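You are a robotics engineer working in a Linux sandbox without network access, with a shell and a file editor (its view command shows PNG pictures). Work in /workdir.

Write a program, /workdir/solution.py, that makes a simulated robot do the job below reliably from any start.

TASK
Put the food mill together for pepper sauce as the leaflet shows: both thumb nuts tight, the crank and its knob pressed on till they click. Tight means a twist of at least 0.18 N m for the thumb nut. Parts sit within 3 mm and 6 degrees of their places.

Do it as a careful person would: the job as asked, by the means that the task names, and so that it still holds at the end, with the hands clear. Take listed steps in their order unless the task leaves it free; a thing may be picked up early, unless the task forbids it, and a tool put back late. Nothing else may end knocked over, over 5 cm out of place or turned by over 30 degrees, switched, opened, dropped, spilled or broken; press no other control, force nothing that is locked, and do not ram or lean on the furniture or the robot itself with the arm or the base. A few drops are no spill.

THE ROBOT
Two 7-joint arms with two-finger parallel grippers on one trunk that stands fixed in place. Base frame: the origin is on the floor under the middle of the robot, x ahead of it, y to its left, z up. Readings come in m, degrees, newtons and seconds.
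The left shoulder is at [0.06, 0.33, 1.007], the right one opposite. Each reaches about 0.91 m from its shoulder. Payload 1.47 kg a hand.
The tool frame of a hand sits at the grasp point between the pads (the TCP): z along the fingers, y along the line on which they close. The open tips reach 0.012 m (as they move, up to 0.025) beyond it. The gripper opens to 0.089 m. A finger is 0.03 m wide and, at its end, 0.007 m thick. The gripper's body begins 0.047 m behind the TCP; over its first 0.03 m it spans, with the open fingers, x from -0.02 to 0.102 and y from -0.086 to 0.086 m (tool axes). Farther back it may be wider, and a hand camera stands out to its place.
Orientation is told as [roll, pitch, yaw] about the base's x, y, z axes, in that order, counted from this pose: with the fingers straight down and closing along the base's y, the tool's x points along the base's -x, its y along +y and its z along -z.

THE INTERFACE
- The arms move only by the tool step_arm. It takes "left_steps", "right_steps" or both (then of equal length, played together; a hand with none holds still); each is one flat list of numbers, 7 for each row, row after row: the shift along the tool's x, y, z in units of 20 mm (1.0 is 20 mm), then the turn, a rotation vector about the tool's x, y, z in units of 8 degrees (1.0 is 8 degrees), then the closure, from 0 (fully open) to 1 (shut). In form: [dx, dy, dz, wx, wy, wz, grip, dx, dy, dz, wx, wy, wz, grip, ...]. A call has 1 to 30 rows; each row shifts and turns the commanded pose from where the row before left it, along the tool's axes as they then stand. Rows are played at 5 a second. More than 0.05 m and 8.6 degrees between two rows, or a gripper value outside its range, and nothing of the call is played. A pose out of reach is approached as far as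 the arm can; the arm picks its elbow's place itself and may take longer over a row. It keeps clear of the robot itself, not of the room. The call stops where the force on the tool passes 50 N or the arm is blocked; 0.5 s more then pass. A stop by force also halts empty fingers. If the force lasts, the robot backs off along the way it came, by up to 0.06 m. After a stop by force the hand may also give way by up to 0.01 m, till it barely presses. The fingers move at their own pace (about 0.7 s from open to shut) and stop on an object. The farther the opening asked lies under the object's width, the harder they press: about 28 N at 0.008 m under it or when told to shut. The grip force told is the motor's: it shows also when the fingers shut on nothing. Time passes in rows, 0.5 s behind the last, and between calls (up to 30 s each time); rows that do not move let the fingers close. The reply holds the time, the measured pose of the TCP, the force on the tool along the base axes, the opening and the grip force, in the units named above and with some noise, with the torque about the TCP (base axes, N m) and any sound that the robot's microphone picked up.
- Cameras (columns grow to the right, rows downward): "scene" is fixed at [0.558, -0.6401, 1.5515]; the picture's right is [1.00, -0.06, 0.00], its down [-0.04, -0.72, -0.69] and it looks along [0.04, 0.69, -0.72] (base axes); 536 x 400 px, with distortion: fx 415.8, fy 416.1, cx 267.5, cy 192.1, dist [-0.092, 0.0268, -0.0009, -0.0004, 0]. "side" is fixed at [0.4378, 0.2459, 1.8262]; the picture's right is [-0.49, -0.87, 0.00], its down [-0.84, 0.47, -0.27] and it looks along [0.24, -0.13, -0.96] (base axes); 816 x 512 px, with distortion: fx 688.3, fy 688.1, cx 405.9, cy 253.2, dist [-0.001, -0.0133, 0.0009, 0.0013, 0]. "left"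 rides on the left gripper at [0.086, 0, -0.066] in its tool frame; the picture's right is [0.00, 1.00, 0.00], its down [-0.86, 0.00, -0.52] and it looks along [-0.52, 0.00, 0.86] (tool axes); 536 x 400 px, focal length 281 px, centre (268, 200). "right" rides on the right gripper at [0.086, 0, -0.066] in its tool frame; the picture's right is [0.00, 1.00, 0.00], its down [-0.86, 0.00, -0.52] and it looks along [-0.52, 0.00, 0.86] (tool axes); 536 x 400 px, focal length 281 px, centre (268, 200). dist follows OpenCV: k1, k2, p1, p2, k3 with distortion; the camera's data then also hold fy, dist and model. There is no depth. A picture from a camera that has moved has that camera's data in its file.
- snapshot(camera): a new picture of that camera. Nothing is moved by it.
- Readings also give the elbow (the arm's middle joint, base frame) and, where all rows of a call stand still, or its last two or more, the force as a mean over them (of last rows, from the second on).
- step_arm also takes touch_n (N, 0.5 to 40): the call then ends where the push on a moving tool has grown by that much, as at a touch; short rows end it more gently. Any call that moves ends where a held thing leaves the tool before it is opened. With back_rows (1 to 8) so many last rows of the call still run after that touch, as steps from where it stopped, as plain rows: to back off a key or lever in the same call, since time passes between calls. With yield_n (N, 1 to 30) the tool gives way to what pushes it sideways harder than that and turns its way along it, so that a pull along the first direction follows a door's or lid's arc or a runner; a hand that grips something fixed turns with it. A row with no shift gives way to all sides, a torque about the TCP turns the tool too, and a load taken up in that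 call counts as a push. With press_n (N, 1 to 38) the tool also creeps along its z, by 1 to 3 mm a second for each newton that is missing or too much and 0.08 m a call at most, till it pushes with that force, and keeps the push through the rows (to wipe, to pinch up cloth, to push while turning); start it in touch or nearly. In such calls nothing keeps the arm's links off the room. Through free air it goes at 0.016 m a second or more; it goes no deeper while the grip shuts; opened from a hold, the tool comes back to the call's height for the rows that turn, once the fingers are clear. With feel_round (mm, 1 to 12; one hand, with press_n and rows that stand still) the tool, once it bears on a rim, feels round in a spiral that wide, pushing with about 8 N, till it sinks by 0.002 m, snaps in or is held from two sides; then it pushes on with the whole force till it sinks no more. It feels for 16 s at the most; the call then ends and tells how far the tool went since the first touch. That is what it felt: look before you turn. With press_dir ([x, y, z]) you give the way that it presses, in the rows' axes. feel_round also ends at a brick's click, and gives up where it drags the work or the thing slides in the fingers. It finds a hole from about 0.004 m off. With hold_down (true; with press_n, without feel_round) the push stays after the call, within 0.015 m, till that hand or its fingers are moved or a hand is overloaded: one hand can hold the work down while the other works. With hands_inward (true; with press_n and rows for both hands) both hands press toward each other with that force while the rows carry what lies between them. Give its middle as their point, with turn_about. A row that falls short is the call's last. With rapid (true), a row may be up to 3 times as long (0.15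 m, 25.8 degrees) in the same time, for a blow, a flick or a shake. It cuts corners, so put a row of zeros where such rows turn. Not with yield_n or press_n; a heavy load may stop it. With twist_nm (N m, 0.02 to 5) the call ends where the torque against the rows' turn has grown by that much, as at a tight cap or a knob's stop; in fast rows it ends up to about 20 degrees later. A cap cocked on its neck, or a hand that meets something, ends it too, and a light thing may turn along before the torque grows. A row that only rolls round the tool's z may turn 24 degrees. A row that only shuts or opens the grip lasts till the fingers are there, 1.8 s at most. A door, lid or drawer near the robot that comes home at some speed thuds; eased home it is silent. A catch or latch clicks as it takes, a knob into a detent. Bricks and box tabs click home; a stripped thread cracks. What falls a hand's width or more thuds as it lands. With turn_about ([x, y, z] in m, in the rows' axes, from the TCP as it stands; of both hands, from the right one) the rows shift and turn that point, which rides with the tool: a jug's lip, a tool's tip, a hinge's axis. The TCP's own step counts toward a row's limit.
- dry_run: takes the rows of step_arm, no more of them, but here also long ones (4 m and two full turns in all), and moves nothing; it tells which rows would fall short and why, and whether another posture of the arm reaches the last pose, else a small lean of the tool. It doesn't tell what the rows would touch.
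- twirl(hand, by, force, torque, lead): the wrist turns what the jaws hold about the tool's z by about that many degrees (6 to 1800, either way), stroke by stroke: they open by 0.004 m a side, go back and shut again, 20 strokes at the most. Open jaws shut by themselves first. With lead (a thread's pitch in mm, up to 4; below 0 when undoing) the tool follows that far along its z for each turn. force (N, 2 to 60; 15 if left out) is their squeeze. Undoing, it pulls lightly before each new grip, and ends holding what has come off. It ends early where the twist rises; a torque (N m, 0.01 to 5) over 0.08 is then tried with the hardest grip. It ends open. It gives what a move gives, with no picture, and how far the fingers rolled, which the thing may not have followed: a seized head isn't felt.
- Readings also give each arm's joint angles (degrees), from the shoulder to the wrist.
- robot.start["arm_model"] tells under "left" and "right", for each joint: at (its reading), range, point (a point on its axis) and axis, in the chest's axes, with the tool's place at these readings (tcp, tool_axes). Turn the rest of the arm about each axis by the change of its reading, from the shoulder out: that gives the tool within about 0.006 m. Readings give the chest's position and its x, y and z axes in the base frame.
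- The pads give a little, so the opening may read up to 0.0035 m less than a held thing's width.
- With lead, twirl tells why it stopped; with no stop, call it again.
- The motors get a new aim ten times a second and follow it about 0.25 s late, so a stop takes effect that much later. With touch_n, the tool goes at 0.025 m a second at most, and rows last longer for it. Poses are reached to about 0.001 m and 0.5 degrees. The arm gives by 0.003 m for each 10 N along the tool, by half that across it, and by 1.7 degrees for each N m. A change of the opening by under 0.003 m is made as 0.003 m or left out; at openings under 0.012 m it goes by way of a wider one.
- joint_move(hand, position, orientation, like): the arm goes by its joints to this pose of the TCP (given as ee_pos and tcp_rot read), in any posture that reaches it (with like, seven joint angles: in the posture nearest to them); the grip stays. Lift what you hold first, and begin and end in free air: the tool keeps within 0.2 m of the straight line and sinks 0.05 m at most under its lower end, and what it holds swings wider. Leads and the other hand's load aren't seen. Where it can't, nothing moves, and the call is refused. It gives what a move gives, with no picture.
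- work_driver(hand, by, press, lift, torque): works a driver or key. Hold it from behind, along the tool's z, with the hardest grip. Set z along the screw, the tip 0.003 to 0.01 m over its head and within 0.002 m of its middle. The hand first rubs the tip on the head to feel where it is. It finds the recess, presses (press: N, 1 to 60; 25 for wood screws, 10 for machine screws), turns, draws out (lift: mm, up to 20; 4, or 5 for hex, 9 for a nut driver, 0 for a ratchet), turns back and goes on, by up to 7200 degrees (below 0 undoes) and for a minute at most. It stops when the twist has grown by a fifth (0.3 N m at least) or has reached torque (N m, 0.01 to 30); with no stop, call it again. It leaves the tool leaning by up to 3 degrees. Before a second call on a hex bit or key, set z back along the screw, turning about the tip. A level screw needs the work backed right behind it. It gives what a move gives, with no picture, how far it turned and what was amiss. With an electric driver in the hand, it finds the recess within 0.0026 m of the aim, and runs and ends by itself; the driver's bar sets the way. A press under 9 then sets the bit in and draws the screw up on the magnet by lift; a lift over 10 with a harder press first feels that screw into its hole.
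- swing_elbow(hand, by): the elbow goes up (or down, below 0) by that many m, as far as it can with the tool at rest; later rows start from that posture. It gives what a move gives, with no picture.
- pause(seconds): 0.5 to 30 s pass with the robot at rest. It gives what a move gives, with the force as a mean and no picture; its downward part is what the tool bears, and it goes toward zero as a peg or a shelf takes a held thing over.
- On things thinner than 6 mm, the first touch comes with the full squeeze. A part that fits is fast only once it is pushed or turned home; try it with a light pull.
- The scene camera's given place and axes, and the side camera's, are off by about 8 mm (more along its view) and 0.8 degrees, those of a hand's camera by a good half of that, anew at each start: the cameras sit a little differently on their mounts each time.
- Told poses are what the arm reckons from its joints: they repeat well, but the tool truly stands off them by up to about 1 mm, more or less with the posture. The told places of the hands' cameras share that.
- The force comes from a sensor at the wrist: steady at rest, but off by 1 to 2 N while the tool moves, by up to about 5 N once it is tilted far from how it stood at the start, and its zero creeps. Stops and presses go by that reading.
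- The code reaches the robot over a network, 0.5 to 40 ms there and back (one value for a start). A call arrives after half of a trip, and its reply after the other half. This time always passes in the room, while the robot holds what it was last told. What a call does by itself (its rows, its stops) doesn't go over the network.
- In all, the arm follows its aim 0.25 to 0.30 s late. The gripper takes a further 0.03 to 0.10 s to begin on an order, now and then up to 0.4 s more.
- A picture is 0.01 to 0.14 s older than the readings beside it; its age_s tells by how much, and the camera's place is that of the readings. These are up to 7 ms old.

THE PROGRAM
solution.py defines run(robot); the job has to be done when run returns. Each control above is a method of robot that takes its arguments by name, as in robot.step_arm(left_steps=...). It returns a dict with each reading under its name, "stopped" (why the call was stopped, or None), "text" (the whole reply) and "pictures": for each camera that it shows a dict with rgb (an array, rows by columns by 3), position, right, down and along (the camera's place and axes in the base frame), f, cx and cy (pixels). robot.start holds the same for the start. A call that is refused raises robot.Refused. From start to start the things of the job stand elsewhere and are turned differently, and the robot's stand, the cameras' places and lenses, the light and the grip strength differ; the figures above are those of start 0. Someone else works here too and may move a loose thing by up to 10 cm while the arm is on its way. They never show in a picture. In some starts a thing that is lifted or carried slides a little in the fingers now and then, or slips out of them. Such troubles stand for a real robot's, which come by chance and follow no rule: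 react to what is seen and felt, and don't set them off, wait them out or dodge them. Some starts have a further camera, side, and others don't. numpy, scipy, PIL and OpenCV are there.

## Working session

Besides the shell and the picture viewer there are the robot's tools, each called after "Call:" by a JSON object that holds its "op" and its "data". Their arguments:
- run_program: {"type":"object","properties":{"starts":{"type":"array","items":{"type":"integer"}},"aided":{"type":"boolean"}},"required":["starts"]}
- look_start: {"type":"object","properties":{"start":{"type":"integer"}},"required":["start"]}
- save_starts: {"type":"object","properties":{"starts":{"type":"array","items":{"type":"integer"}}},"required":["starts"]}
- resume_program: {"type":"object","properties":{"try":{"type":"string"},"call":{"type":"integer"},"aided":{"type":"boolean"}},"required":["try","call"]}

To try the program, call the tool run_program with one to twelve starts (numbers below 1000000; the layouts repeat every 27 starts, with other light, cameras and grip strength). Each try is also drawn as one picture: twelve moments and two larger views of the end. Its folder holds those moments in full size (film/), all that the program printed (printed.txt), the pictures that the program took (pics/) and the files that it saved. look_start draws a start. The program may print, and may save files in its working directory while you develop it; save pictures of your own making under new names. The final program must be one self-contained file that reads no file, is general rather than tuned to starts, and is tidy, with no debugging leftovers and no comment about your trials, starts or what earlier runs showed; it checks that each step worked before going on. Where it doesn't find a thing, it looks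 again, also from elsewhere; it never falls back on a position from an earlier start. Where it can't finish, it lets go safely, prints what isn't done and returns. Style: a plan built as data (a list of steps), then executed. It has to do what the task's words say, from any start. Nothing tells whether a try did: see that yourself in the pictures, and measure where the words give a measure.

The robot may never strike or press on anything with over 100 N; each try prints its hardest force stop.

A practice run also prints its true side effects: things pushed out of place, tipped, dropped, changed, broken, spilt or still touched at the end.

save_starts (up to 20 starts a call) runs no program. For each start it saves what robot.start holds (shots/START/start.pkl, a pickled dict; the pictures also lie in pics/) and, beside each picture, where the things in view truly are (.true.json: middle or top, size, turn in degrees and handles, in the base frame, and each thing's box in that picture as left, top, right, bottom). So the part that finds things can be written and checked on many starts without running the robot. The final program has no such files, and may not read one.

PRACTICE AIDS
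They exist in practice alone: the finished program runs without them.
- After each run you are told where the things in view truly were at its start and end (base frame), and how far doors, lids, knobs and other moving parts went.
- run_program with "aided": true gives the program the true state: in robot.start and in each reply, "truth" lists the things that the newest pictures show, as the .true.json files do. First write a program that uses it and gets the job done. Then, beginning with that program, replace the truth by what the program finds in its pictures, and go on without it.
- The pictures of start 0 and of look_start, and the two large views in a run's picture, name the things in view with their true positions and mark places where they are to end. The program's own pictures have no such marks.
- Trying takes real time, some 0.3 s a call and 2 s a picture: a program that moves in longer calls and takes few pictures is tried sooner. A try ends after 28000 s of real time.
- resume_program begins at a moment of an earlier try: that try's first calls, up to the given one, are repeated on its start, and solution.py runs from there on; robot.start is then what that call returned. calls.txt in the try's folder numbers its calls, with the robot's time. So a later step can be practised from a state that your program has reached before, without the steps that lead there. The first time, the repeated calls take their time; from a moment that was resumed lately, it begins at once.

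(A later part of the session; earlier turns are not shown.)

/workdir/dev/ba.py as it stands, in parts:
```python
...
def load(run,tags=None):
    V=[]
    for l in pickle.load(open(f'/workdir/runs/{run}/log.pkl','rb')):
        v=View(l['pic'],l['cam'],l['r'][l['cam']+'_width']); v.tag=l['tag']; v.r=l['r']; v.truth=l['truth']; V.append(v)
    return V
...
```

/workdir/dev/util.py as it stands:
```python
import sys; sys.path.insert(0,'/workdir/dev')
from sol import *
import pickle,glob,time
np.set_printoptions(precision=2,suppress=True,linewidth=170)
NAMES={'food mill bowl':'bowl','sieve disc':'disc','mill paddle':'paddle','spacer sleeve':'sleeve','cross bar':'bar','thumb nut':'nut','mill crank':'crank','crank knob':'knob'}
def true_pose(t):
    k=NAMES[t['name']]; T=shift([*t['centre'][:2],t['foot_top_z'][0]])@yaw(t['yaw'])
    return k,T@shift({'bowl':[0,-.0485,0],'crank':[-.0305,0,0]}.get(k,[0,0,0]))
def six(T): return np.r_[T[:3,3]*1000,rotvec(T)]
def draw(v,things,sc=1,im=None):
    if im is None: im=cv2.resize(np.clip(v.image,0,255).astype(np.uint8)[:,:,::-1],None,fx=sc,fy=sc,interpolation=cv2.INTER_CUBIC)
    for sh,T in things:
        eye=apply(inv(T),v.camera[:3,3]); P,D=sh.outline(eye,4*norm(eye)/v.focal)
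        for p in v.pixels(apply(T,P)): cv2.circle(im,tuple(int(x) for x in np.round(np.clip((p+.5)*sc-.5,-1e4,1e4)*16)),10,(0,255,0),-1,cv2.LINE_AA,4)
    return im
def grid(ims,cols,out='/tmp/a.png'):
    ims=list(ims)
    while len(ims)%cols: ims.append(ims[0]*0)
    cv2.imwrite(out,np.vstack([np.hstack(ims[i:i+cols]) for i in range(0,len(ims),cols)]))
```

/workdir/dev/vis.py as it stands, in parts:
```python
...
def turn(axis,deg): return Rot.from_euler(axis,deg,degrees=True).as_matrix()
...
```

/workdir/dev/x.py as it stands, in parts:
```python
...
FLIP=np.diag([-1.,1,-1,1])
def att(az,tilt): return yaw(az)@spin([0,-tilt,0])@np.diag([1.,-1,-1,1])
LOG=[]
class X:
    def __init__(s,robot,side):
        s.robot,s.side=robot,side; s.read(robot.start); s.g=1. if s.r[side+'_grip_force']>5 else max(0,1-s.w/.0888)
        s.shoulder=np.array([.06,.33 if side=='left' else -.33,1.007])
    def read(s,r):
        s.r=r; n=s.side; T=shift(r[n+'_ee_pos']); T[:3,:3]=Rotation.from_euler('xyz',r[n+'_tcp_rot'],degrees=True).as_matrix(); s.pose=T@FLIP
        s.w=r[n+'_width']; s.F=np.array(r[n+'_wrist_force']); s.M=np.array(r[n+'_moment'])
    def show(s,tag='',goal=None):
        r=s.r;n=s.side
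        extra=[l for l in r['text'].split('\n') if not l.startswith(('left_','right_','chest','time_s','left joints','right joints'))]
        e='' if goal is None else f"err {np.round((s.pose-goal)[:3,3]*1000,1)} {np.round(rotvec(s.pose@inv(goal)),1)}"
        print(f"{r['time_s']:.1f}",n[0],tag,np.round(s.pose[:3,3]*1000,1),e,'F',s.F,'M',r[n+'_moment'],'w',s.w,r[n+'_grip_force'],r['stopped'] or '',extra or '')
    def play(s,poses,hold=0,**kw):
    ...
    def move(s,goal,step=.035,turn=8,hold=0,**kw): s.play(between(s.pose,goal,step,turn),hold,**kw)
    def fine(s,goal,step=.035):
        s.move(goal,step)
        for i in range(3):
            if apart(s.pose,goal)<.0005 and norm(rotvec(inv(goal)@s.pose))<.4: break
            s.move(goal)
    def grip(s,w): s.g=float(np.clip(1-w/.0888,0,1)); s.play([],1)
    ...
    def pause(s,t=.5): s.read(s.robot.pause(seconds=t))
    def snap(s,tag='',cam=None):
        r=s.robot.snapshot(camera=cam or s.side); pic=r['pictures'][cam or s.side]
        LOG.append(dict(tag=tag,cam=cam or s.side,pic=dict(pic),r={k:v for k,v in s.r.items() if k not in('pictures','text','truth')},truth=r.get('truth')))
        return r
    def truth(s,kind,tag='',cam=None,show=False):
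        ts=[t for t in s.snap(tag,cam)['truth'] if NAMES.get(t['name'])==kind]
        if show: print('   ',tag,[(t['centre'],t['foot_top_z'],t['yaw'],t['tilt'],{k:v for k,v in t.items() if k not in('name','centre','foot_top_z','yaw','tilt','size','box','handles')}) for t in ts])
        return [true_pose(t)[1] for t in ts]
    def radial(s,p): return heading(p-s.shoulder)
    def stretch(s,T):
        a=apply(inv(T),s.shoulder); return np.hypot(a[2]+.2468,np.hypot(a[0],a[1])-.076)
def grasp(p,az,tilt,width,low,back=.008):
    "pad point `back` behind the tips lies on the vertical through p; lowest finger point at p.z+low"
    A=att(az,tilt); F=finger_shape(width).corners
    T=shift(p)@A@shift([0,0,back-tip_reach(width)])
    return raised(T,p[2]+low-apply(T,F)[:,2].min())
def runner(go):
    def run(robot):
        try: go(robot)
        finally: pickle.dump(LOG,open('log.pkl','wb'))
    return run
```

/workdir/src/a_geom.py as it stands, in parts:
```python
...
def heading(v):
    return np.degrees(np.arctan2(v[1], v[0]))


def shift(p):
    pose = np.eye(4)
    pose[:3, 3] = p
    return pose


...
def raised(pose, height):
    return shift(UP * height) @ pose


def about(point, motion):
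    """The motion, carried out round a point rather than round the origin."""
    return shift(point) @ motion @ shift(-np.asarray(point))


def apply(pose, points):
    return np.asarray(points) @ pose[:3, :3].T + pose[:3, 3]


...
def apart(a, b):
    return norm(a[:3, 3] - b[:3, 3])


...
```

View /tmp/a.png

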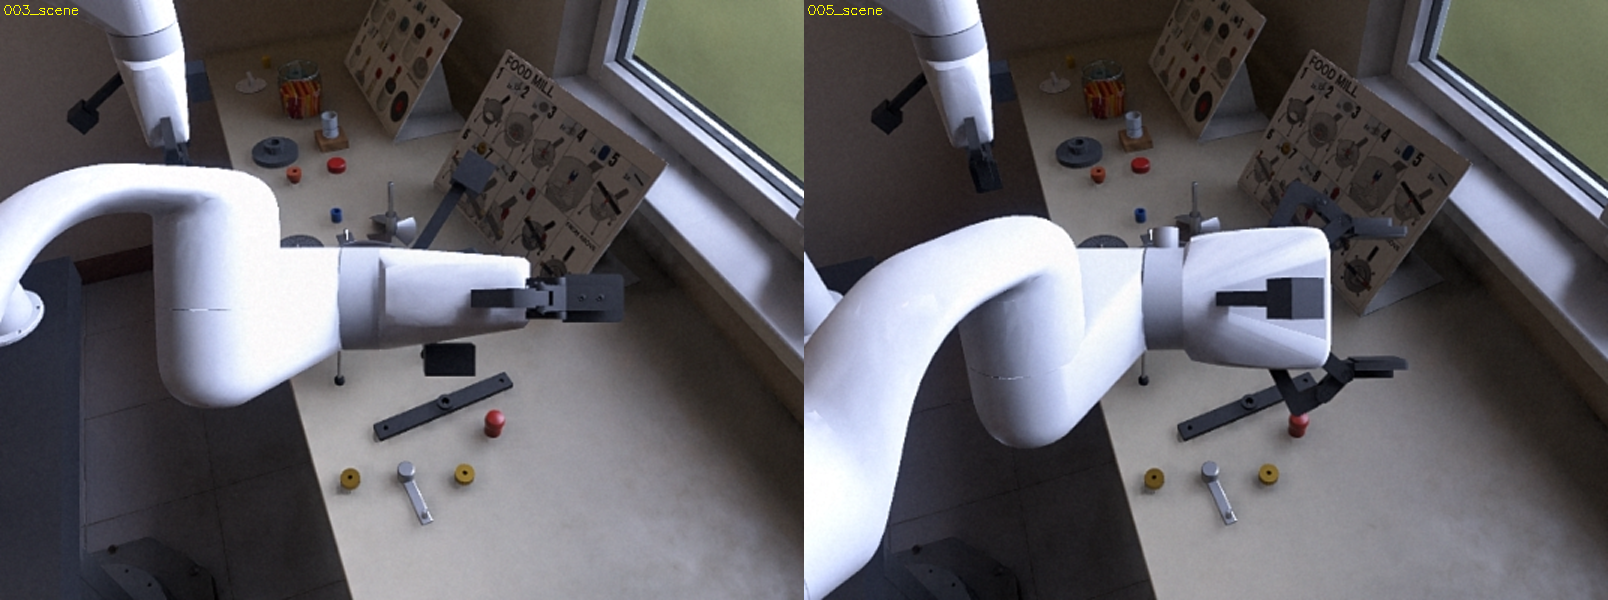

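```bash
cd /workdir; grep -v "^{" runs/008_start11/printed.txt | head -8 | cut -c1-250; cat > /tmp/g.py <<'E'
import sys; sys.path.insert(0,'/workdir/dev')
from x import *
log=pickle.load(open('runs/008_start11/log.pkl','rb'))
ims=[]
for e,ax in zip(log[:2],(0,1)):
    p=e['pic']; r=e['r']; T=shift(r['right_ee_pos']); T[:3,:3]=Rotation.from_euler('xyz',r['right_tcp_rot'],degrees=True).as_matrix(); T=T@FLIP
    Rm=np.array([p['right'],p['down'],p['along']]); K=np.array([[p['f'],0,p['cx']],[0,p.get('fy',p['f']),p['cy']],[0,0,1]])
    def px(P): return cv2.projectPoints((apply(T,np.array(P,float)*MM)-p['position'])@Rm.T,np.zeros(3),np.zeros(3),K,np.array(p.get('dist',[0]*5),float))[0][:,0]
    sc=2.5; im=cv2.resize(p['rgb'][:,:,::-1],None,fx=sc,fy=sc,interpolation=cv2.INTER_CUBIC)
    for z in range(-280,41,20):
        for u in range(-120,121,20):
            P=[0,0,z]; P[ax]=u; q=(px([P])[0]*sc).astype(int); cv2.circle(im,tuple(map(int,q)),3 if (z%100==0 or u==0) else 2,(0,0,255) if (z%100==0 or u==0) else (0,200,0),-1)
    ims.append(im[200:800,230:1130])
grid(ims,2)
E
python3 /tmp/g.py
```

```text
22.1 l at [569.8 326.1 774.3] err [0.2 0.1 0.3] [-0.3  0.  -0.2] F [0.1 0.5 0. ] M [-0.07, 0.0, -0.02] w 0.0304 0.0  
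23.2 l grip [569.8 326.  774.3] err [ 0.2 -0.   0.3] [-0.4  0.  -0.3] F [ 0.1  0.4 -0.2] M [-0.06, -0.01, -0.01] w 0.01 27.9  
    held [([0.573, 0.326, 0.951], [0.939, 0.964], 171.0, 1, {})]
    over [([0.643, 0.096, 0.952], [0.941, 0.964], 149.0, 0, {})]
    above [([0.641, 0.094, 0.841], [0.83, 0.853], 149.0, 0, {})]
34.0 l down [636.8  95.4 834.4] err [ 0.2 -0.3  0.1] [-0.  -0.1 -0. ] F [0.3 0.2 0.4] M [-0.04, 0.05, 0.0] w 0.01 27.6 stopped in row 9 (left hand): the force on the tool changed by as much as was asked; the commanded pose now lies on the row's line,
    down [([0.641, 0.094, 0.812], [0.8, 0.823], 148.0, 0, {})]
35.2 l open [636.9  95.4 834.5] err [ 0.3 -0.3  0.2] [ 0.2  0.4 -0. ] F [ 0.   0.1 -0.1] M [-0.02, -0.01, -0.01] w 0.03 0.0  
```

View /tmp/a.png

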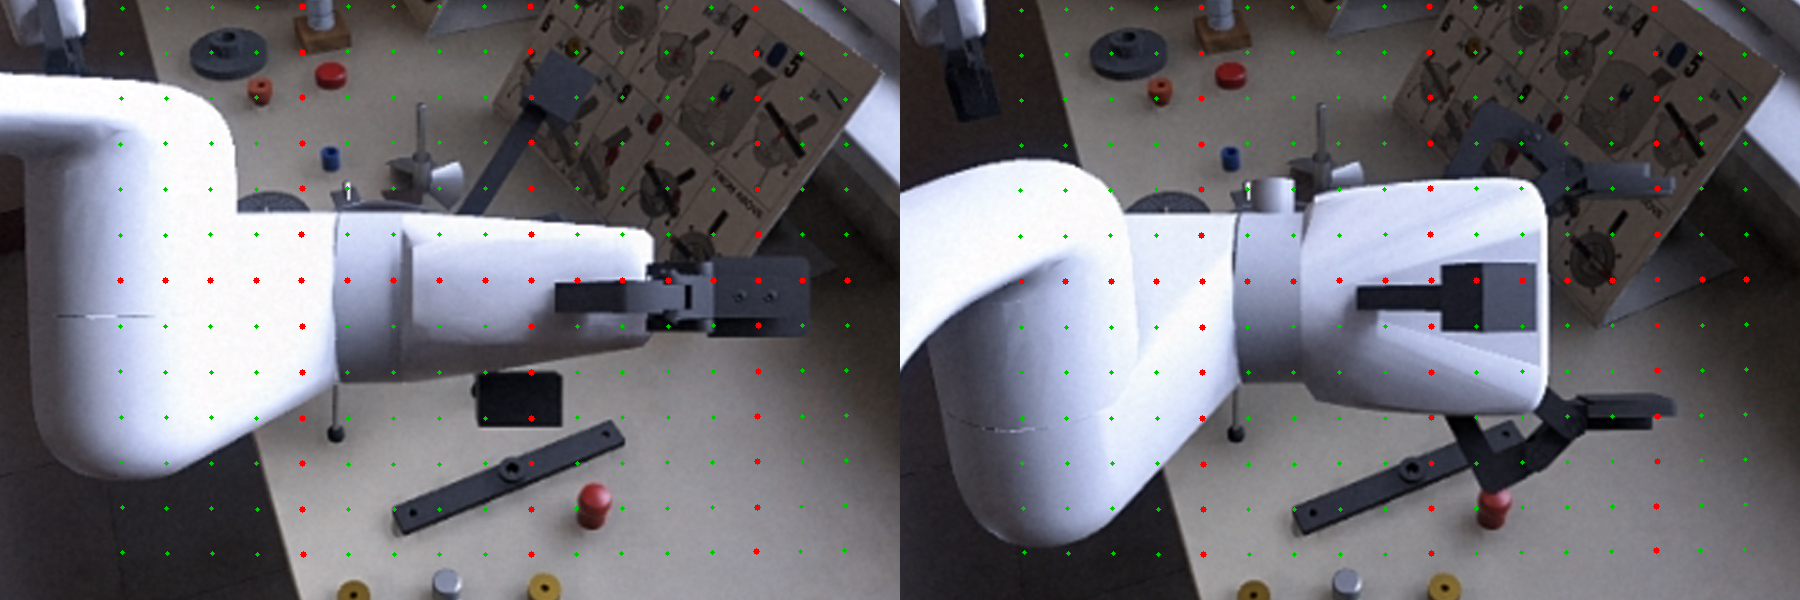

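```bash
cd /workdir
cat > solution.py <<'E'
import sys; sys.path.insert(0,'/workdir/dev')
from x import *
def go(robot):
    L,R=X(robot,'left'),X(robot,'right')
    B=L.truth('bowl')[0]
    L.move(shift([.58,.33,.95])@att(0,0))
    print(robot.dry_run(left_steps=[8,0,2.5,0,0,0,0]+[.15,0,0,0,0,0,0]*20)['text'][:600])
    L.move(shift([.5,.4,1.03])@att(0,0))
    P=R.truth('bar',cam='scene')[0]; h=R
    G=grasp(P[:3,3],heading(P[:3,0]),20,.026,.002,.006); h.g=1-.044/.0888
    h.move(raised(G,1.0-G[2,3])); h.move(raised(G,.05)); P=h.truth('bar','pre')[0]; G=grasp(P[:3,3],heading(P[:3,0]),20,.026,.002,.006)
    h.fine(raised(G,.04)); h.fine(G,.015); h.show('at',G); h.grip(0); h.show('grip',G); hold=inv(h.pose)@P
    h.move(raised(G,.2),hold=3); h.show('lifted'); h.truth('bar','held',show=True)
    S=shift(B[:3,3]+UP*.132)@yaw(heading(B[:3,0])+180)@inv(hold); print('stretch',h.stretch(raised(S,.07)))
    h.move(raised(S,.07)); h.fine(raised(S,.055)); h.truth('bar','above',show=True)
    h.move(raised(S,.022),.004,touch_n=4); h.show('down',S); h.truth('bar','mid',show=True)
    h.move(raised(S,-.005),.004,touch_n=4); h.show('down',S); h.truth('bar','down',show=True)
    h.grip(.05); h.move(raised(h.pose,.07)); h.truth('bar','after',show=True); B=h.truth('bowl',show=True)[0]
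    P=max(R.truth('nut',cam='scene'),key=lambda T:T[0,3])
    p=P[:3,3]; az=h.radial(p); G=grasp(p,az,0,.0265,.005)
    h.move(raised(G,.2)); h.move(raised(G,.05)); P=min(h.truth('nut','pre'),key=lambda T:apart(T,P)); G=grasp(P[:3,3],az,0,.0265,.005)
    h.fine(raised(G,.04)); h.fine(G,.015); h.show('at',G); h.grip(0); h.show('grip',G); hold=inv(h.pose)@P
    h.move(raised(G,.18)); h.snap('held')
    S=shift(apply(B,[.0963,0,.1416]))@yaw(heading(P[:3,0]))@inv(hold)
    h.move(raised(S,.04)); h.fine(raised(S,.015)); h.truth('nut','above',show=True)
    h.move(raised(S,-.002),.002,touch_n=3); h.show('down',S); h.truth('nut','down',show=True)
run=runner(go)
E
sed -i "s/r\['stopped'\] or '',extra or '')/' | '.join(x[:s.cut] for x in extra))/; s/^class X:/class X:\n    cut=70/" dev/x.py
```

```text
(no output)
```

Call:
{"op": "resume_program", "data": {"try": "008_start11", "call": 76, "aided": true}}

```text
start 11: the program ran to its end; ended at 132 s after 53 calls; force stops 0; side effects: fm nut is still touched; picture: runs/009_start11/film.png
truly, at the start (base frame, m): food mill bowl middle [0.689, 0.095, 0.815], turned -89.0 degrees; sieve disc middle [0.574, 0.326, 0.751], turned 171.0 degrees; mill paddle middle [0.756, 0.324, 0.799], turned -71.0 degrees; spacer sleeve middle [0.668, 0.396, 0.751], turned -175.0 degrees; cross bar middle [0.706, -0.075, 0.748], turned 6.0 degrees; thumb nut middle [0.541, -0.145, 0.748], turned 171.0 degrees; thumb nut middle [0.687, -0.189, 0.748], turned -152.0 degrees; mill crank middle [0.615, -0.191, 0.751], turned -87.0 degrees; crank knob middle [0.755, -0.135, 0.759], turned 168.0 degrees
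truly, at the end (base frame, m): food mill bowl middle [0.688, 0.095, 0.815], turned -88.0 degrees; sieve disc middle [0.64, 0.093, 0.811], turned 148.0 degrees; mill paddle middle [0.64, 0.093, 0.861], turned -90.0 degrees; spacer sleeve middle [0.64, 0.093, 0.858], turned 157.0 degrees; cross bar middle [0.64, 0.092, 0.89], turned 91.0 degrees; thumb nut middle [0.541, -0.145, 0.748], turned 171.0 degrees; thumb nut middle [0.642, -0.003, 0.895], turned -152.0 degrees; mill crank middle [0.615, -0.191, 0.751], turned -87.0 degrees; crank knob middle [0.755, -0.135, 0.759], turned 168.0 degrees; rubber bung middle [0.618, 0.549, 0.753], turned 180.0 degrees; airlock cap middle [0.713, 0.564, 0.748], turned 180.0 degrees; jar lid middle [0.598, 0.659, 0.757], turned 180.0 degrees; airlock middle [0.728, 0.664, 0.779], turned 180.0 degrees; drying block middle [0.728, 0.664, 0.751], turned -90.0 degrees
truly, parts that move: gift box left inner wall turns from 90 (shut) to 0 (open) degrees: -0 at the start, -0 to -0 on the way, -0 at the end; gift box left front ear turns from 90 (shut) to 0 (open) degrees: -0 at the start, -0 to -0 on the way, -0 at the end; gift box left wall top turns from 90 (shut) to 0 (open) degrees: -0 at the start, -0 to -0 on the way, -0 at the end; gift box left outer wall turns from 90 (shut) to 0 (open) degrees: -0 at the start, -0 to -0 on the way, -0 at the end; gift box left back ear turns from 90 (shut) to 0 (open) degrees: 0 at the start, 0 to 0 on the way, 0 at the end; gift box front wall turns from 90 (shut) to 0 (open) degrees: 0 at the start, 0 to 0 on the way, 0 at the end
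left hand would fall short: row 12, 13, 14, 15, 16, 17, 18, 19, 20, 21 (row 12: the arm is stretched; short by 0.004 m and 0.0 degrees; no clear posture reaches the last pose from here; it does with the tool turned by [21.0, -21.0, 0.0] degrees about the base axes)
98.2 r at [699.5 -76.3 770.3] err [-0.1 -0.6 -0.2] [-0.1 -0.3 -0.3] F [ 0.3 -0.1  0.9] M [0.01, 0.09, 0.02] w 0.0436 0.0 
99.4 r grip [699.6 -76.2 770.5] err [ 0.  -0.5  0. ] [-0.1 -0.3 -0.3] F [ 0.4 -0.2  1. ] M [0.03, 0.09, 0.02] w 0.026 28.2 
101.7 r lifted [700.  -75.3 970.5]  F [ 0.2 -0.2  0.1] M [0.02, 0.08, 0.01] w 0.026 28.3 
    held [([0.706, -0.074, 0.948], [0.939, 0.958], 6.0, 0, {})]
stretch 0.6226540215402329
    above [([0.641, 0.094, 0.935], [0.927, 0.944], 91.0, 0, {})]
108.5 r down [640.8  86.8 924. ] err [-0.3 -0.9 21.5] [0.1 0.  0.1] F [ 0.6 -0.2 -0.2] M [0.0, 0.08, 0.04] w 0.026 28.1 
    mid [([0.641, 0.093, 0.902], [0.894, 0.911], 91.0, 0, {})]
110.0 r down [641.8  87.2 915.8] err [ 0.7 -0.5 13.3] [0.2 0.1 0.1] F [ 0.1 -0.2  0.2] M [0.03, 0.01, 0.02] w 0.026 27.8 stopped in row 5 (right hand): the force on the tool changed by as muc
    down [([0.642, 0.094, 0.894], [0.88, 0.908], 91.0, 3, {})]
    after [([0.641, 0.093, 0.89], [0.871, 0.908], 91.0, 5, {})]
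     [([0.689, 0.095, 0.815], [0.74, 0.89], -89.0, 0, {})]
123.1 r at [ 686.5 -188.4  771.1] err [-0.5  0.6  0.4] [-0.3 -0.2  0.1] F [-0.1 -0.3  0.3] M [0.04, -0.02, 0.01] w 0.0496 0.1 
124.3 r grip [ 686.4 -188.5  770.9] err [-0.6  0.5  0.2] [-0.3 -0.2  0.1] F [ 0.1 -0.5  0.2] M [0.07, 0.01, 0.01] w 0.026 28.6 
    above [([0.541, -0.145, 0.748], [0.74, 0.756], 171.0, 0, {}), ([0.642, -0.001, 0.905], [0.897, 0.913], -152.0, 0, {})]
132.4 r down [641.1  -3.1 918.2] err [-0.5 -1.5  5.7] [-0.3 -0.2 -0.1] F [-1.4 -2.2 -1. ] M [-0.01, 0.0, 0.01] w 0.026 28.0 stopped in row 7 (right hand): the force on the tool changed by as muc
    down [([0.541, -0.145, 0.748], [0.74, 0.756], 171.0, 0, {}), ([0.642, -0.003, 0.895], [0.887, 0.903], -152.0, 0, {})]
```

```bash
cd /workdir; cat > dev/show.py <<'E'
import sys; sys.path.insert(0,'/workdir/dev')
from util import *
# show.py run cols scale crop|- idx...
log=pickle.load(open(glob.glob(f'/workdir/runs/{sys.argv[1]}*/log.pkl')[0],'rb'))
if len(sys.argv)<3: print([(i,e['tag']) for i,e in enumerate(log)]); sys.exit()
cols,sc=int(sys.argv[2]),float(sys.argv[3]); ims=[]
for i in sys.argv[5:]:
    e=log[int(i)]; im=e['pic']['rgb'][:,:,::-1]
    if sys.argv[4]!='-': x0,y0,x1,y1=map(int,sys.argv[4].split(',')); im=im[y0:y1,x0:x1]
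    im=cv2.resize(im,None,fx=sc,fy=sc,interpolation=cv2.INTER_CUBIC); cv2.putText(im,f"{i} {e['tag']}",(4,14),0,.5,(0,255,255),1); ims.append(im)
grid(ims,cols)
E
python3 dev/show.py 009;  python3 dev/show.py 009 3 1.1 - 4 5 6 7 13 14
```

```text
[(0, ''), (1, ''), (2, 'pre'), (3, 'held'), (4, 'above'), (5, 'mid'), (6, 'down'), (7, 'after'), (8, ''), (9, ''), (10, 'pre'), (11, 'held'), (12, 'above'), (13, 'down')]Traceback (most recent call last):
  File "/workdir/dev/show.py", line 8, in <module>
    e=log[int(i)]; im=e['pic']['rgb'][:,:,::-1]
      ~~~^^^^^^^^
IndexError: list index out of range
```

View /tmp/a.png

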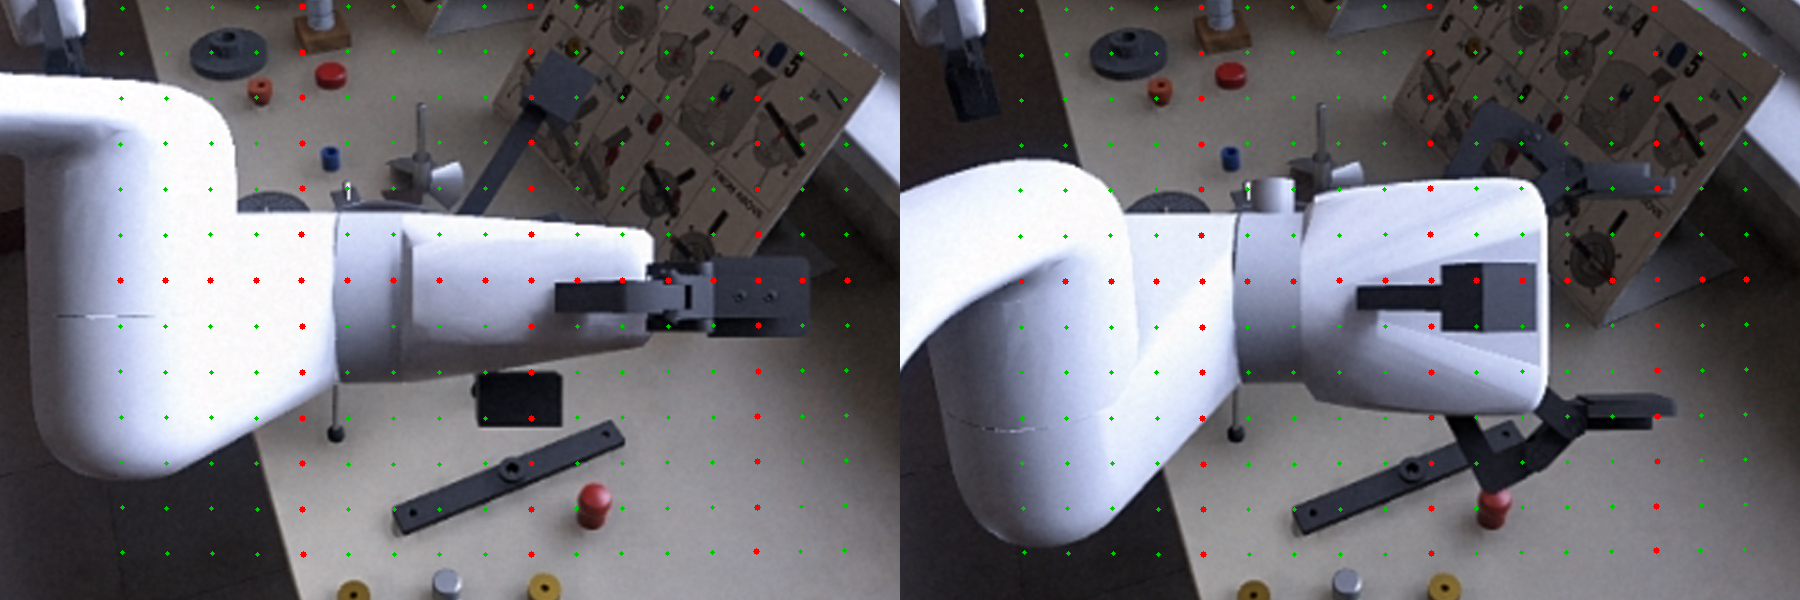

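```bash
cd /workdir; python3 dev/show.py 009 3 1.1 - 4 5 6 7 12 13
```

```text
(no output)
```

View /tmp/a.png

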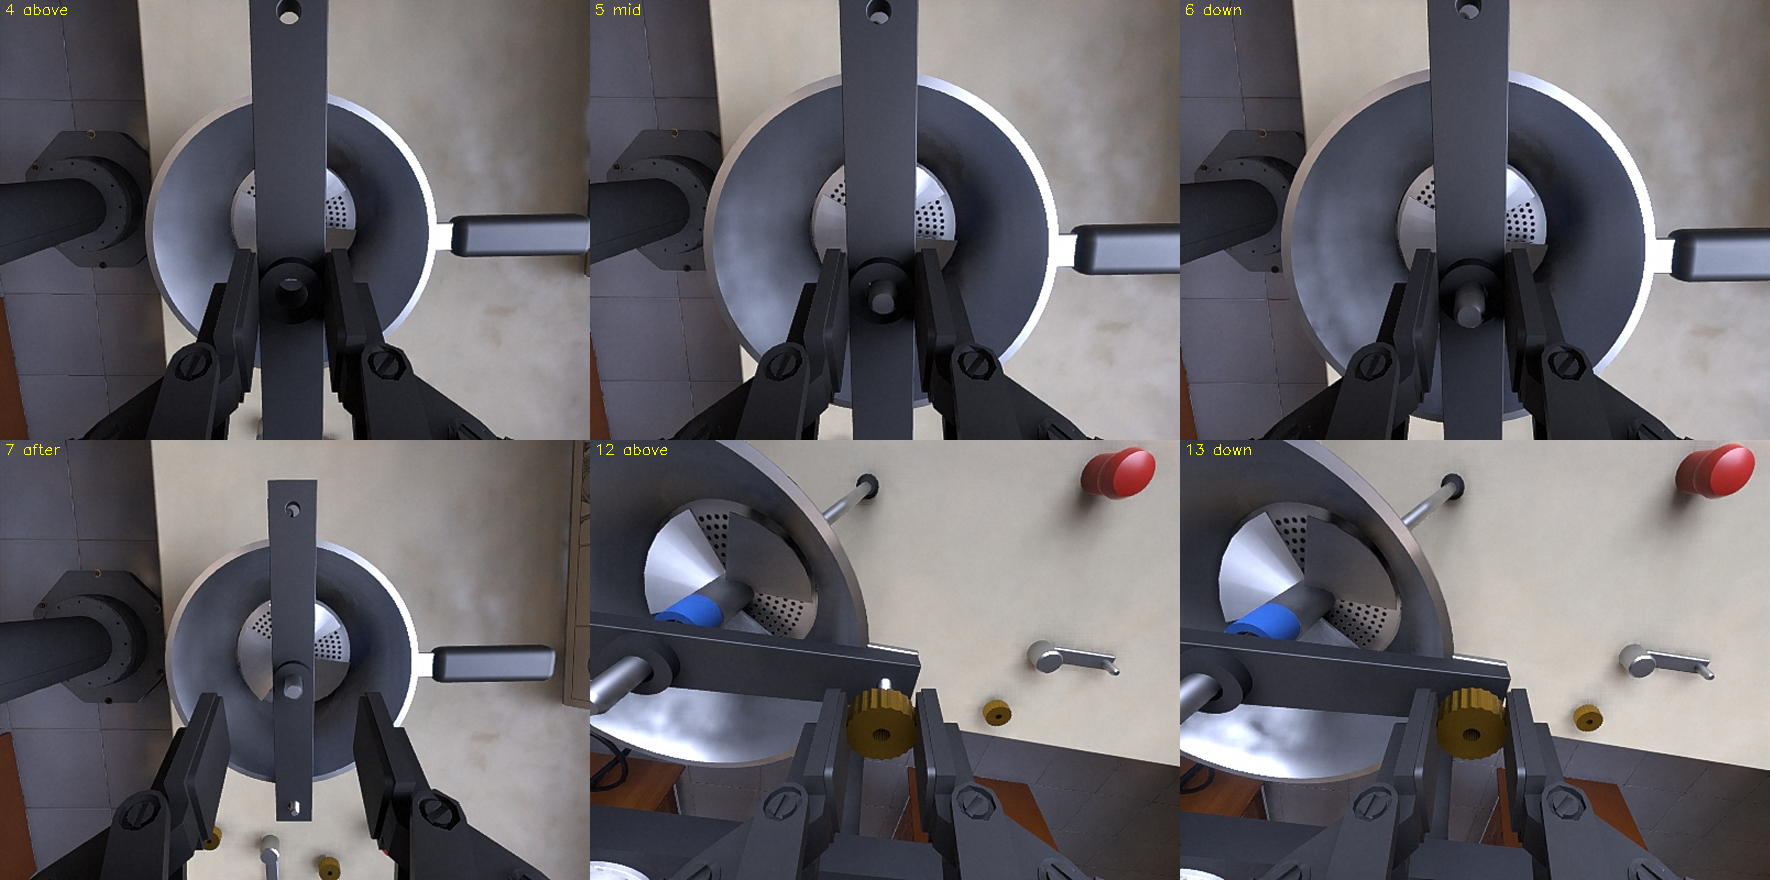

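```bash
cd /workdir; grep -n "108\.\|110\." runs/009_start11/calls.txt | head; cat > solution.py <<'E'
import sys; sys.path.insert(0,'/workdir/dev')
from x import *
def go(robot):
    L,R=X(robot,'left'),X(robot,'right'); h=R
    P=h.truth('bar')[0]; T=h.pose; S=raised(T,-.0215)
    h.play([about(P[:3,3],yaw(a))@raised(T,-.003-.0006*i) for i,a in enumerate([0,.7,1.4,.7,0,-.7,-1.4,-.7,0,.7,0,0])],touch_n=10); h.show('wiggle',S); h.truth('bar','wig',show=True)
    h.move(raised(S,-.005),.004,touch_n=4); h.show('down',S); h.truth('bar','down',show=True)
    h.grip(.05); h.move(raised(h.pose,.07)); h.truth('bar','after',show=True); B=h.truth('bowl',show=True)[0]
    P=max(R.truth('nut',cam='scene'),key=lambda T:T[0,3])
    p=P[:3,3]; az=h.radial(p); G=grasp(p,az,0,.0265,.005)
    h.move(raised(G,.2)); h.move(raised(G,.05)); P=min(h.truth('nut','pre'),key=lambda T:apart(T,P)); G=grasp(P[:3,3],az,0,.0265,.005)
    h.fine(raised(G,.04)); h.fine(G,.015); h.grip(0); hold=inv(h.pose)@P
    h.move(raised(G,.18)); h.snap('held')
    S=shift(apply(B,[.0963,0,.1416]))@yaw(heading(P[:3,0]))@inv(hold)
    h.move(raised(S,.04)); h.fine(raised(S,.015)); h.truth('nut','above',show=True)
    h.move(raised(S,-.002),.002,touch_n=3); h.show('down',S); h.truth('nut','down',show=True)
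    h.cut=300
    for i in range(8):
        h.read(robot.twirl(hand='right',by=360,force=15,torque=.25,lead=1.0)); h.show('twirl',S); h.truth('nut','tw',show=True); h.truth('bowl',show=True)
        if h.r['stopped']: break
    print(h.r['text'])
run=runner(go)
E
```

```text
100:100 108.5 s step_arm
101:101 108.5 s snapshot
102:102 110.0 s step_arm
103:103 110.1 s snapshot
```

Call:
{"op": "resume_program", "data": {"try": "009_start11", "call": 100, "aided": true}}

```text
start 11: the program ran to its end; ended at 320 s after 52 calls; force stops 0; side effects: none; picture: runs/010_start11/film.png
truly, at the start (base frame, m): food mill bowl middle [0.689, 0.095, 0.815], turned -89.0 degrees; sieve disc middle [0.574, 0.326, 0.751], turned 171.0 degrees; mill paddle middle [0.756, 0.324, 0.799], turned -71.0 degrees; spacer sleeve middle [0.668, 0.396, 0.751], turned -175.0 degrees; cross bar middle [0.706, -0.075, 0.748], turned 6.0 degrees; thumb nut middle [0.541, -0.145, 0.748], turned 171.0 degrees; thumb nut middle [0.687, -0.189, 0.748], turned -152.0 degrees; mill crank middle [0.615, -0.191, 0.751], turned -87.0 degrees; crank knob middle [0.755, -0.135, 0.759], turned 168.0 degrees
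truly, at the end (base frame, m): food mill bowl middle [0.688, 0.094, 0.815], turned -88.0 degrees; sieve disc middle [0.64, 0.093, 0.811], turned 149.0 degrees; mill paddle middle [0.64, 0.092, 0.861], turned -89.0 degrees; spacer sleeve middle [0.64, 0.093, 0.858], turned 157.0 degrees; cross bar middle [0.64, 0.091, 0.879], turned 92.0 degrees; thumb nut middle [0.541, -0.145, 0.748], turned 171.0 degrees; thumb nut middle [0.642, -0.004, 0.889], turned -162.0 degrees; mill crank middle [0.615, -0.191, 0.751], turned -87.0 degrees; crank knob middle [0.755, -0.135, 0.759], turned 168.0 degrees; rubber bung middle [0.618, 0.549, 0.753], turned 180.0 degrees; airlock cap middle [0.713, 0.564, 0.748], turned 180.0 degrees; jar lid middle [0.598, 0.659, 0.757], turned 180.0 degrees; airlock middle [0.728, 0.664, 0.779], turned 180.0 degrees; drying block middle [0.728, 0.664, 0.751], turned -90.0 degrees; leaflet middle [1.012, 0.247, 0.873], turned -82.0 degrees
truly, parts that move: gift box left inner wall turns from 90 (shut) to 0 (open) degrees: -0 at the start, -0 to -0 on the way, -0 at the end; gift box left front ear turns from 90 (shut) to 0 (open) degrees: -0 at the start, -0 to -0 on the way, -0 at the end; gift box left wall top turns from 90 (shut) to 0 (open) degrees: -0 at the start, -0 to -0 on the way, -0 at the end; gift box left outer wall turns from 90 (shut) to 0 (open) degrees: -0 at the start, -0 to -0 on the way, -0 at the end; gift box left back ear turns from 90 (shut) to 0 (open) degrees: 0 at the start, 0 to 0 on the way, 0 at the end; gift box front wall turns from 90 (shut) to 0 (open) degrees: 0 at the start, 0 to 0 on the way, 0 at the end
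.01] w 0.0396 0.2 fingers rolled: 360.0 | strokes: 4
    tw [([0.541, -0.145, 0.748], [0.74, 0.756], 171.0, 0, {}), ([0.642, -0.003, 0.892], [0.884, 0.9], -152.0, 0, {})]
     [([0.689, 0.094, 0.815], [0.74, 0.89], -88.0, 0, {})]
249.8 r twirl [641.5  -2.3 913.4] err [-1.  -0.2  0.9] [-2.4 -0.8 -1.1] F [ 0.  -0.3  0.1] M [0.05, 0.0, 0.01] w 0.0396 0.0 fingers rolled: 360.0 | strokes: 4
    tw [([0.541, -0.145, 0.748], [0.74, 0.756], 171.0, 0, {}), ([0.642, -0.003, 0.891], [0.883, 0.899], -153.0, 0, {})]
     [([0.688, 0.094, 0.815], [0.74, 0.89], -88.0, 0, {})]
279.2 r twirl [642.7  -3.  911.8] err [ 0.2 -0.9 -0.7] [-2.2 -0.9 -1.4] F [-0.2 -0.3  0.1] M [0.05, -0.03, 0.01] w 0.0404 0.1 fingers rolled: 360.0 | strokes: 4
    tw [([0.541, -0.145, 0.748], [0.74, 0.756], 171.0, 0, {}), ([0.642, -0.004, 0.89], [0.882, 0.898], -154.0, 0, {})]
     [([0.688, 0.094, 0.815], [0.74, 0.89], -88.0, 0, {})]
307.6 r twirl [641.8  -3.1 910.4] err [-0.7 -1.  -2.1] [-2.7 -1.6 -1.6] F [-0.3 -0.1  0. ] M [0.01, -0.05, 0.01] w 0.0396 0.1 fingers rolled: 360.0 | strokes: 4
    tw [([0.541, -0.145, 0.748], [0.74, 0.756], 171.0, 0, {}), ([0.642, -0.004, 0.889], [0.881, 0.897], -154.0, 0, {})]
     [([0.688, 0.094, 0.815], [0.74, 0.89], -88.0, 0, {})]
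319.5 r twirl [642.1  -3.4 910.6] err [-0.4 -1.3 -1.9] [-1.6 -1.5 -9.2] F [-0.1 -0.4  0.2] M [0.05, -0.01, 0.02] w 0.0404 0.1 fingers rolled: 1.0 | strokes: 2 | stopped: the twist at the wrist rose to the torque asked for
    tw [([0.541, -0.145, 0.748], [0.74, 0.756], 171.0, 0, {}), ([0.642, -0.004, 0.889], [0.881, 0.897], -162.0, 0, {})]
     [([0.688, 0.094, 0.815], [0.74, 0.89], -88.0, 0, {})]
time_s: 319.5
left_ee_pos: [0.5005, 0.399, 1.0308]
left_tcp_rot: [-0.2, -0.2, 179.9]
left_wrist_force: [0.2, 0.2, 0.5]
left_mean force: [0.18, 0.16, 0.43]
left_moment: [-0.04, 0.03, -0.01]
left_width: 0.0408
left_grip_force: 0.1
left_joint angles: [-5.2, -6.3, -3.4, 113.3, -0.6, 73.2, -8.5]
left_elbow: [0.0801, 0.3349, 1.3039]
right_ee_pos: [0.6421, -0.0034, 0.9106]
right_tcp_rot: [1.9, 1.1, -176.3]
right_wrist_force: [-0.1, -0.4, 0.2]
right_mean force: [-0.45, -0.53, 0.16]
right_moment: [0.05, -0.01, 0.02]
right_width: 0.0404
right_grip_force: 0.1
right_joint angles: [27.8, 43.8, 3.8, 63.1, -5.0, 73.1, 28.3]
right_elbow: [0.2711, -0.2151, 1.1819]
chest position: [0.0002, 0.0001, 1.007]
chest axes: [[1.0, 0.0, 0.0], [0.0, 1.0, 0.0], [0.0, 0.0, 1.0]]
fingers rolled: 1.0
strokes: 2
stopped: the twist at the wrist rose to the torque asked for
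```

```bash
cd /workdir; head -22 runs/010_start11/printed.txt | sed 's/(\[0.541, -0.145, 0.748\], \[0.74, 0.756\], 171.0, 0, {}), //' | cut -c1-230; grep -n twirl runs/010_start11/calls.txt; python3 dev/show.py 010
```

```text
111.5 r wiggle [641.1  86.8 915.1] err [ 0.3 -0.1 12.7] [ 0.  -0.1  0.1] F [-0.1  0.   0.3] M [0.0, 0.07, -0.02] w 0.026 27.7 
    wig [([0.641, 0.093, 0.893], [0.884, 0.902], 91.0, 0, {})]
113.4 r down [641.3  86.9 901.5] err [ 0.5  0.  -0.9] [ 0.  -0.1  0.1] F [ 0.1 -0.3  1.1] M [0.02, 0.06, 0.02] w 0.026 28.0 stopped in row 5 (right hand): the force on the tool changed by as muc
    down [([0.641, 0.093, 0.88], [0.871, 0.888], 91.0, 0, {})]
    after [([0.641, 0.093, 0.879], [0.871, 0.888], 91.0, 0, {})]
     [([0.689, 0.095, 0.815], [0.74, 0.89], -89.0, 0, {})]
    above [([0.643, -0.002, 0.905], [0.896, 0.913], -152.0, 1, {})]
137.0 r down [642.4  -2.4 917.9] err [-0.1 -0.3  5.4] [-0.1  0.1 -0.1] F [ 0.1 -0.5  0.5] M [0.02, 0.05, 0.01] w 0.026 27.7 stopped in row 7 (right hand): the force on the tool changed by as muc
    down [([0.642, -0.002, 0.895], [0.887, 0.903], -152.0, 0, {})]
165.3 r twirl [642.3  -2.3 916.3] err [-0.2 -0.2  3.8] [-0.4 -0.1 -0.2] F [-0.1 -0.3  0.4] M [0.05, -0.02, 0.0] w 0.0392 0.1 fingers rolled: 360.0 | strokes: 4
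    tw [([0.642, -0.002, 0.894], [0.886, 0.902], -152.0, 0, {})]
     [([0.689, 0.095, 0.815], [0.74, 0.89], -89.0, 0, {})]
193.0 r twirl [641.3  -2.6 915.8] err [-1.2 -0.5  3.3] [-0.6  0.1 -0.4] F [ 0.  -0.3  0.4] M [0.03, 0.0, 0.0] w 0.0392 0.1 fingers rolled: 360.0 | strokes: 4
    tw [([0.642, -0.002, 0.893], [0.885, 0.901], -152.0, 0, {})]
     [([0.689, 0.095, 0.815], [0.74, 0.89], -89.0, 0, {})]
221.6 r twirl [642.   -2.7 914.8] err [-0.5 -0.6  2.3] [-1.7 -0.4 -0.8] F [-0.1 -0.4  0. ] M [0.06, -0.02, 0.01] w 0.0396 0.2 fingers rolled: 360.0 | strokes: 4
    tw [([0.642, -0.003, 0.892], [0.884, 0.9], -152.0, 0, {})]
     [([0.689, 0.094, 0.815], [0.74, 0.89], -88.0, 0, {})]
249.8 r twirl [641.5  -2.3 913.4] err [-1.  -0.2  0.9] [-2.4 -0.8 -1.1] F [ 0.  -0.3  0.1] M [0.05, 0.0, 0.01] w 0.0396 0.0 fingers rolled: 360.0 | strokes: 4
    tw [([0.642, -0.003, 0.891], [0.883, 0.899], -153.0, 0, {})]
     [([0.688, 0.094, 0.815], [0.74, 0.89], -88.0, 0, {})]
279.2 r twirl [642.7  -3.  911.8] err [ 0.2 -0.9 -0.7] [-2.2 -0.9 -1.4] F [-0.2 -0.3  0.1] M [0.05, -0.03, 0.01] w 0.0404 0.1 fingers rolled: 360.0 | strokes: 4
132:132 165.3 s twirl
135:135 193.0 s twirl
138:138 221.6 s twirl
141:141 249.8 s twirl
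144:144 279.2 s twirl
147:147 307.6 s twirl
150:150 319.5 s twirl
[(0, ''), (1, 'wig'), (2, 'down'), (3, 'after'), (4, ''), (5, ''), (6, 'pre'), (7, 'held'), (8, 'above'), (9, 'down'), (10, 'tw'), (11, ''), (12, 'tw'), (13, ''), (14, 'tw'), (15, ''), (16, 'tw'), (17, ''), (18, 'tw'), (19, ''), (20, 'tw'), (21, ''), (22, 'tw'), (23, '')]
```

```bash
cd /workdir
cat >> dev/x.py <<'E'
def strokes(h,axis,T0,span,n,tag=''):
    done=0
    for i in range(n):
        k=int(span/8.4)+1; T=h.pose; ax=apply(T@inv(T0),axis)
        h.play([raised(about(ax,yaw(-span*j/k))@T,-.001*span*j/k/360) for j in range(1,k+1)],twist_nm=.15)
        if i%4==0 or h.r['stopped']: h.show(f'turn{i}',about(axis,yaw(-span))@T0); h.truth('nut',show=True)
        if h.r['stopped']: return
        h.grip(.038); done+=span; T0=raised(T0,-.001*span/360)
        T=h.pose; E=T@inv(about(axis,yaw(-span))@T0)
        h.play([about(axis,yaw(-span*(1-j/(k+1))))@T0 for j in range(1,k+2)])
        h.grip(0)
        if i%4==0: h.show('regrip',T0)
def creep(h,axis,n,by):
    for i in range(n):
        h.play([about(axis,yaw(-by))@h.pose]); M=[]
        for k in range(4): h.pause(); M.append(h.M[2])
        ts=h.snap()['truth']
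        print(i,round(heading(h.pose[:3,0]),1),'Mz',round(np.mean(M),3),h.F,[(t['name'][-4:],t['yaw']) for t in ts if t['name'] in('thumb nut','food mill bowl')],[l for l in h.r['text'].split('\n') if not l.startswith(('left','right','chest','time'))])
E
cat > solution.py <<'E'
import sys; sys.path.insert(0,'/workdir/dev')
from x import *
def go(robot):
    L,R=X(robot,'left'),X(robot,'right'); h=R
    P=max(h.truth('nut'),key=lambda T:T[2,3]); G=grasp(P[:3,3],h.radial(P[:3,3]),0,.0265,.005)
    h.fine(G); h.grip(0); h.show('grip',G); creep(h,P[:3,3],9,2.5); h.grip(.05); h.show('open'); h.truth('nut',show=True)
    h.move(raised(h.pose,.06)); h.move(shift([.5,-.35,1.03])@att(0,10))
    h=L; h.g=1-.046/.0888; h.move(shift([.55,-.1,1.0])@att(-30,15)); B=h.truth('bowl',show=True)[0]
    P=min(h.truth('nut'),key=lambda T:T[2,3]); az=-10; G=grasp(P[:3,3],az,22,.0265,.002,.009)
    h.fine(raised(G,.2)); h.fine(raised(G,.04)); h.fine(G,.015); h.grip(0); h.show('grip',G); hold=inv(h.pose)@P; h.move(raised(G,.22)); h.snap('held')
    axis=apply(B,[-.0963,0,.147]); S=shift(axis)@yaw(h.radial(axis)+50-az+heading(P[:3,0]))@inv(hold)
    h.move(raised(S,.07)); h.fine(raised(S,.01)); h.truth('nut','above',show=True)
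    h.move(raised(S,-.004),.002,touch_n=3); h.show('down',S); h.truth('nut','down',show=True)
    strokes(h,axis,h.pose,100,26); h.truth('bowl',show=True)
    creep(h,axis,14,3)
run=runner(go)
E
```

```text
(no output)
```

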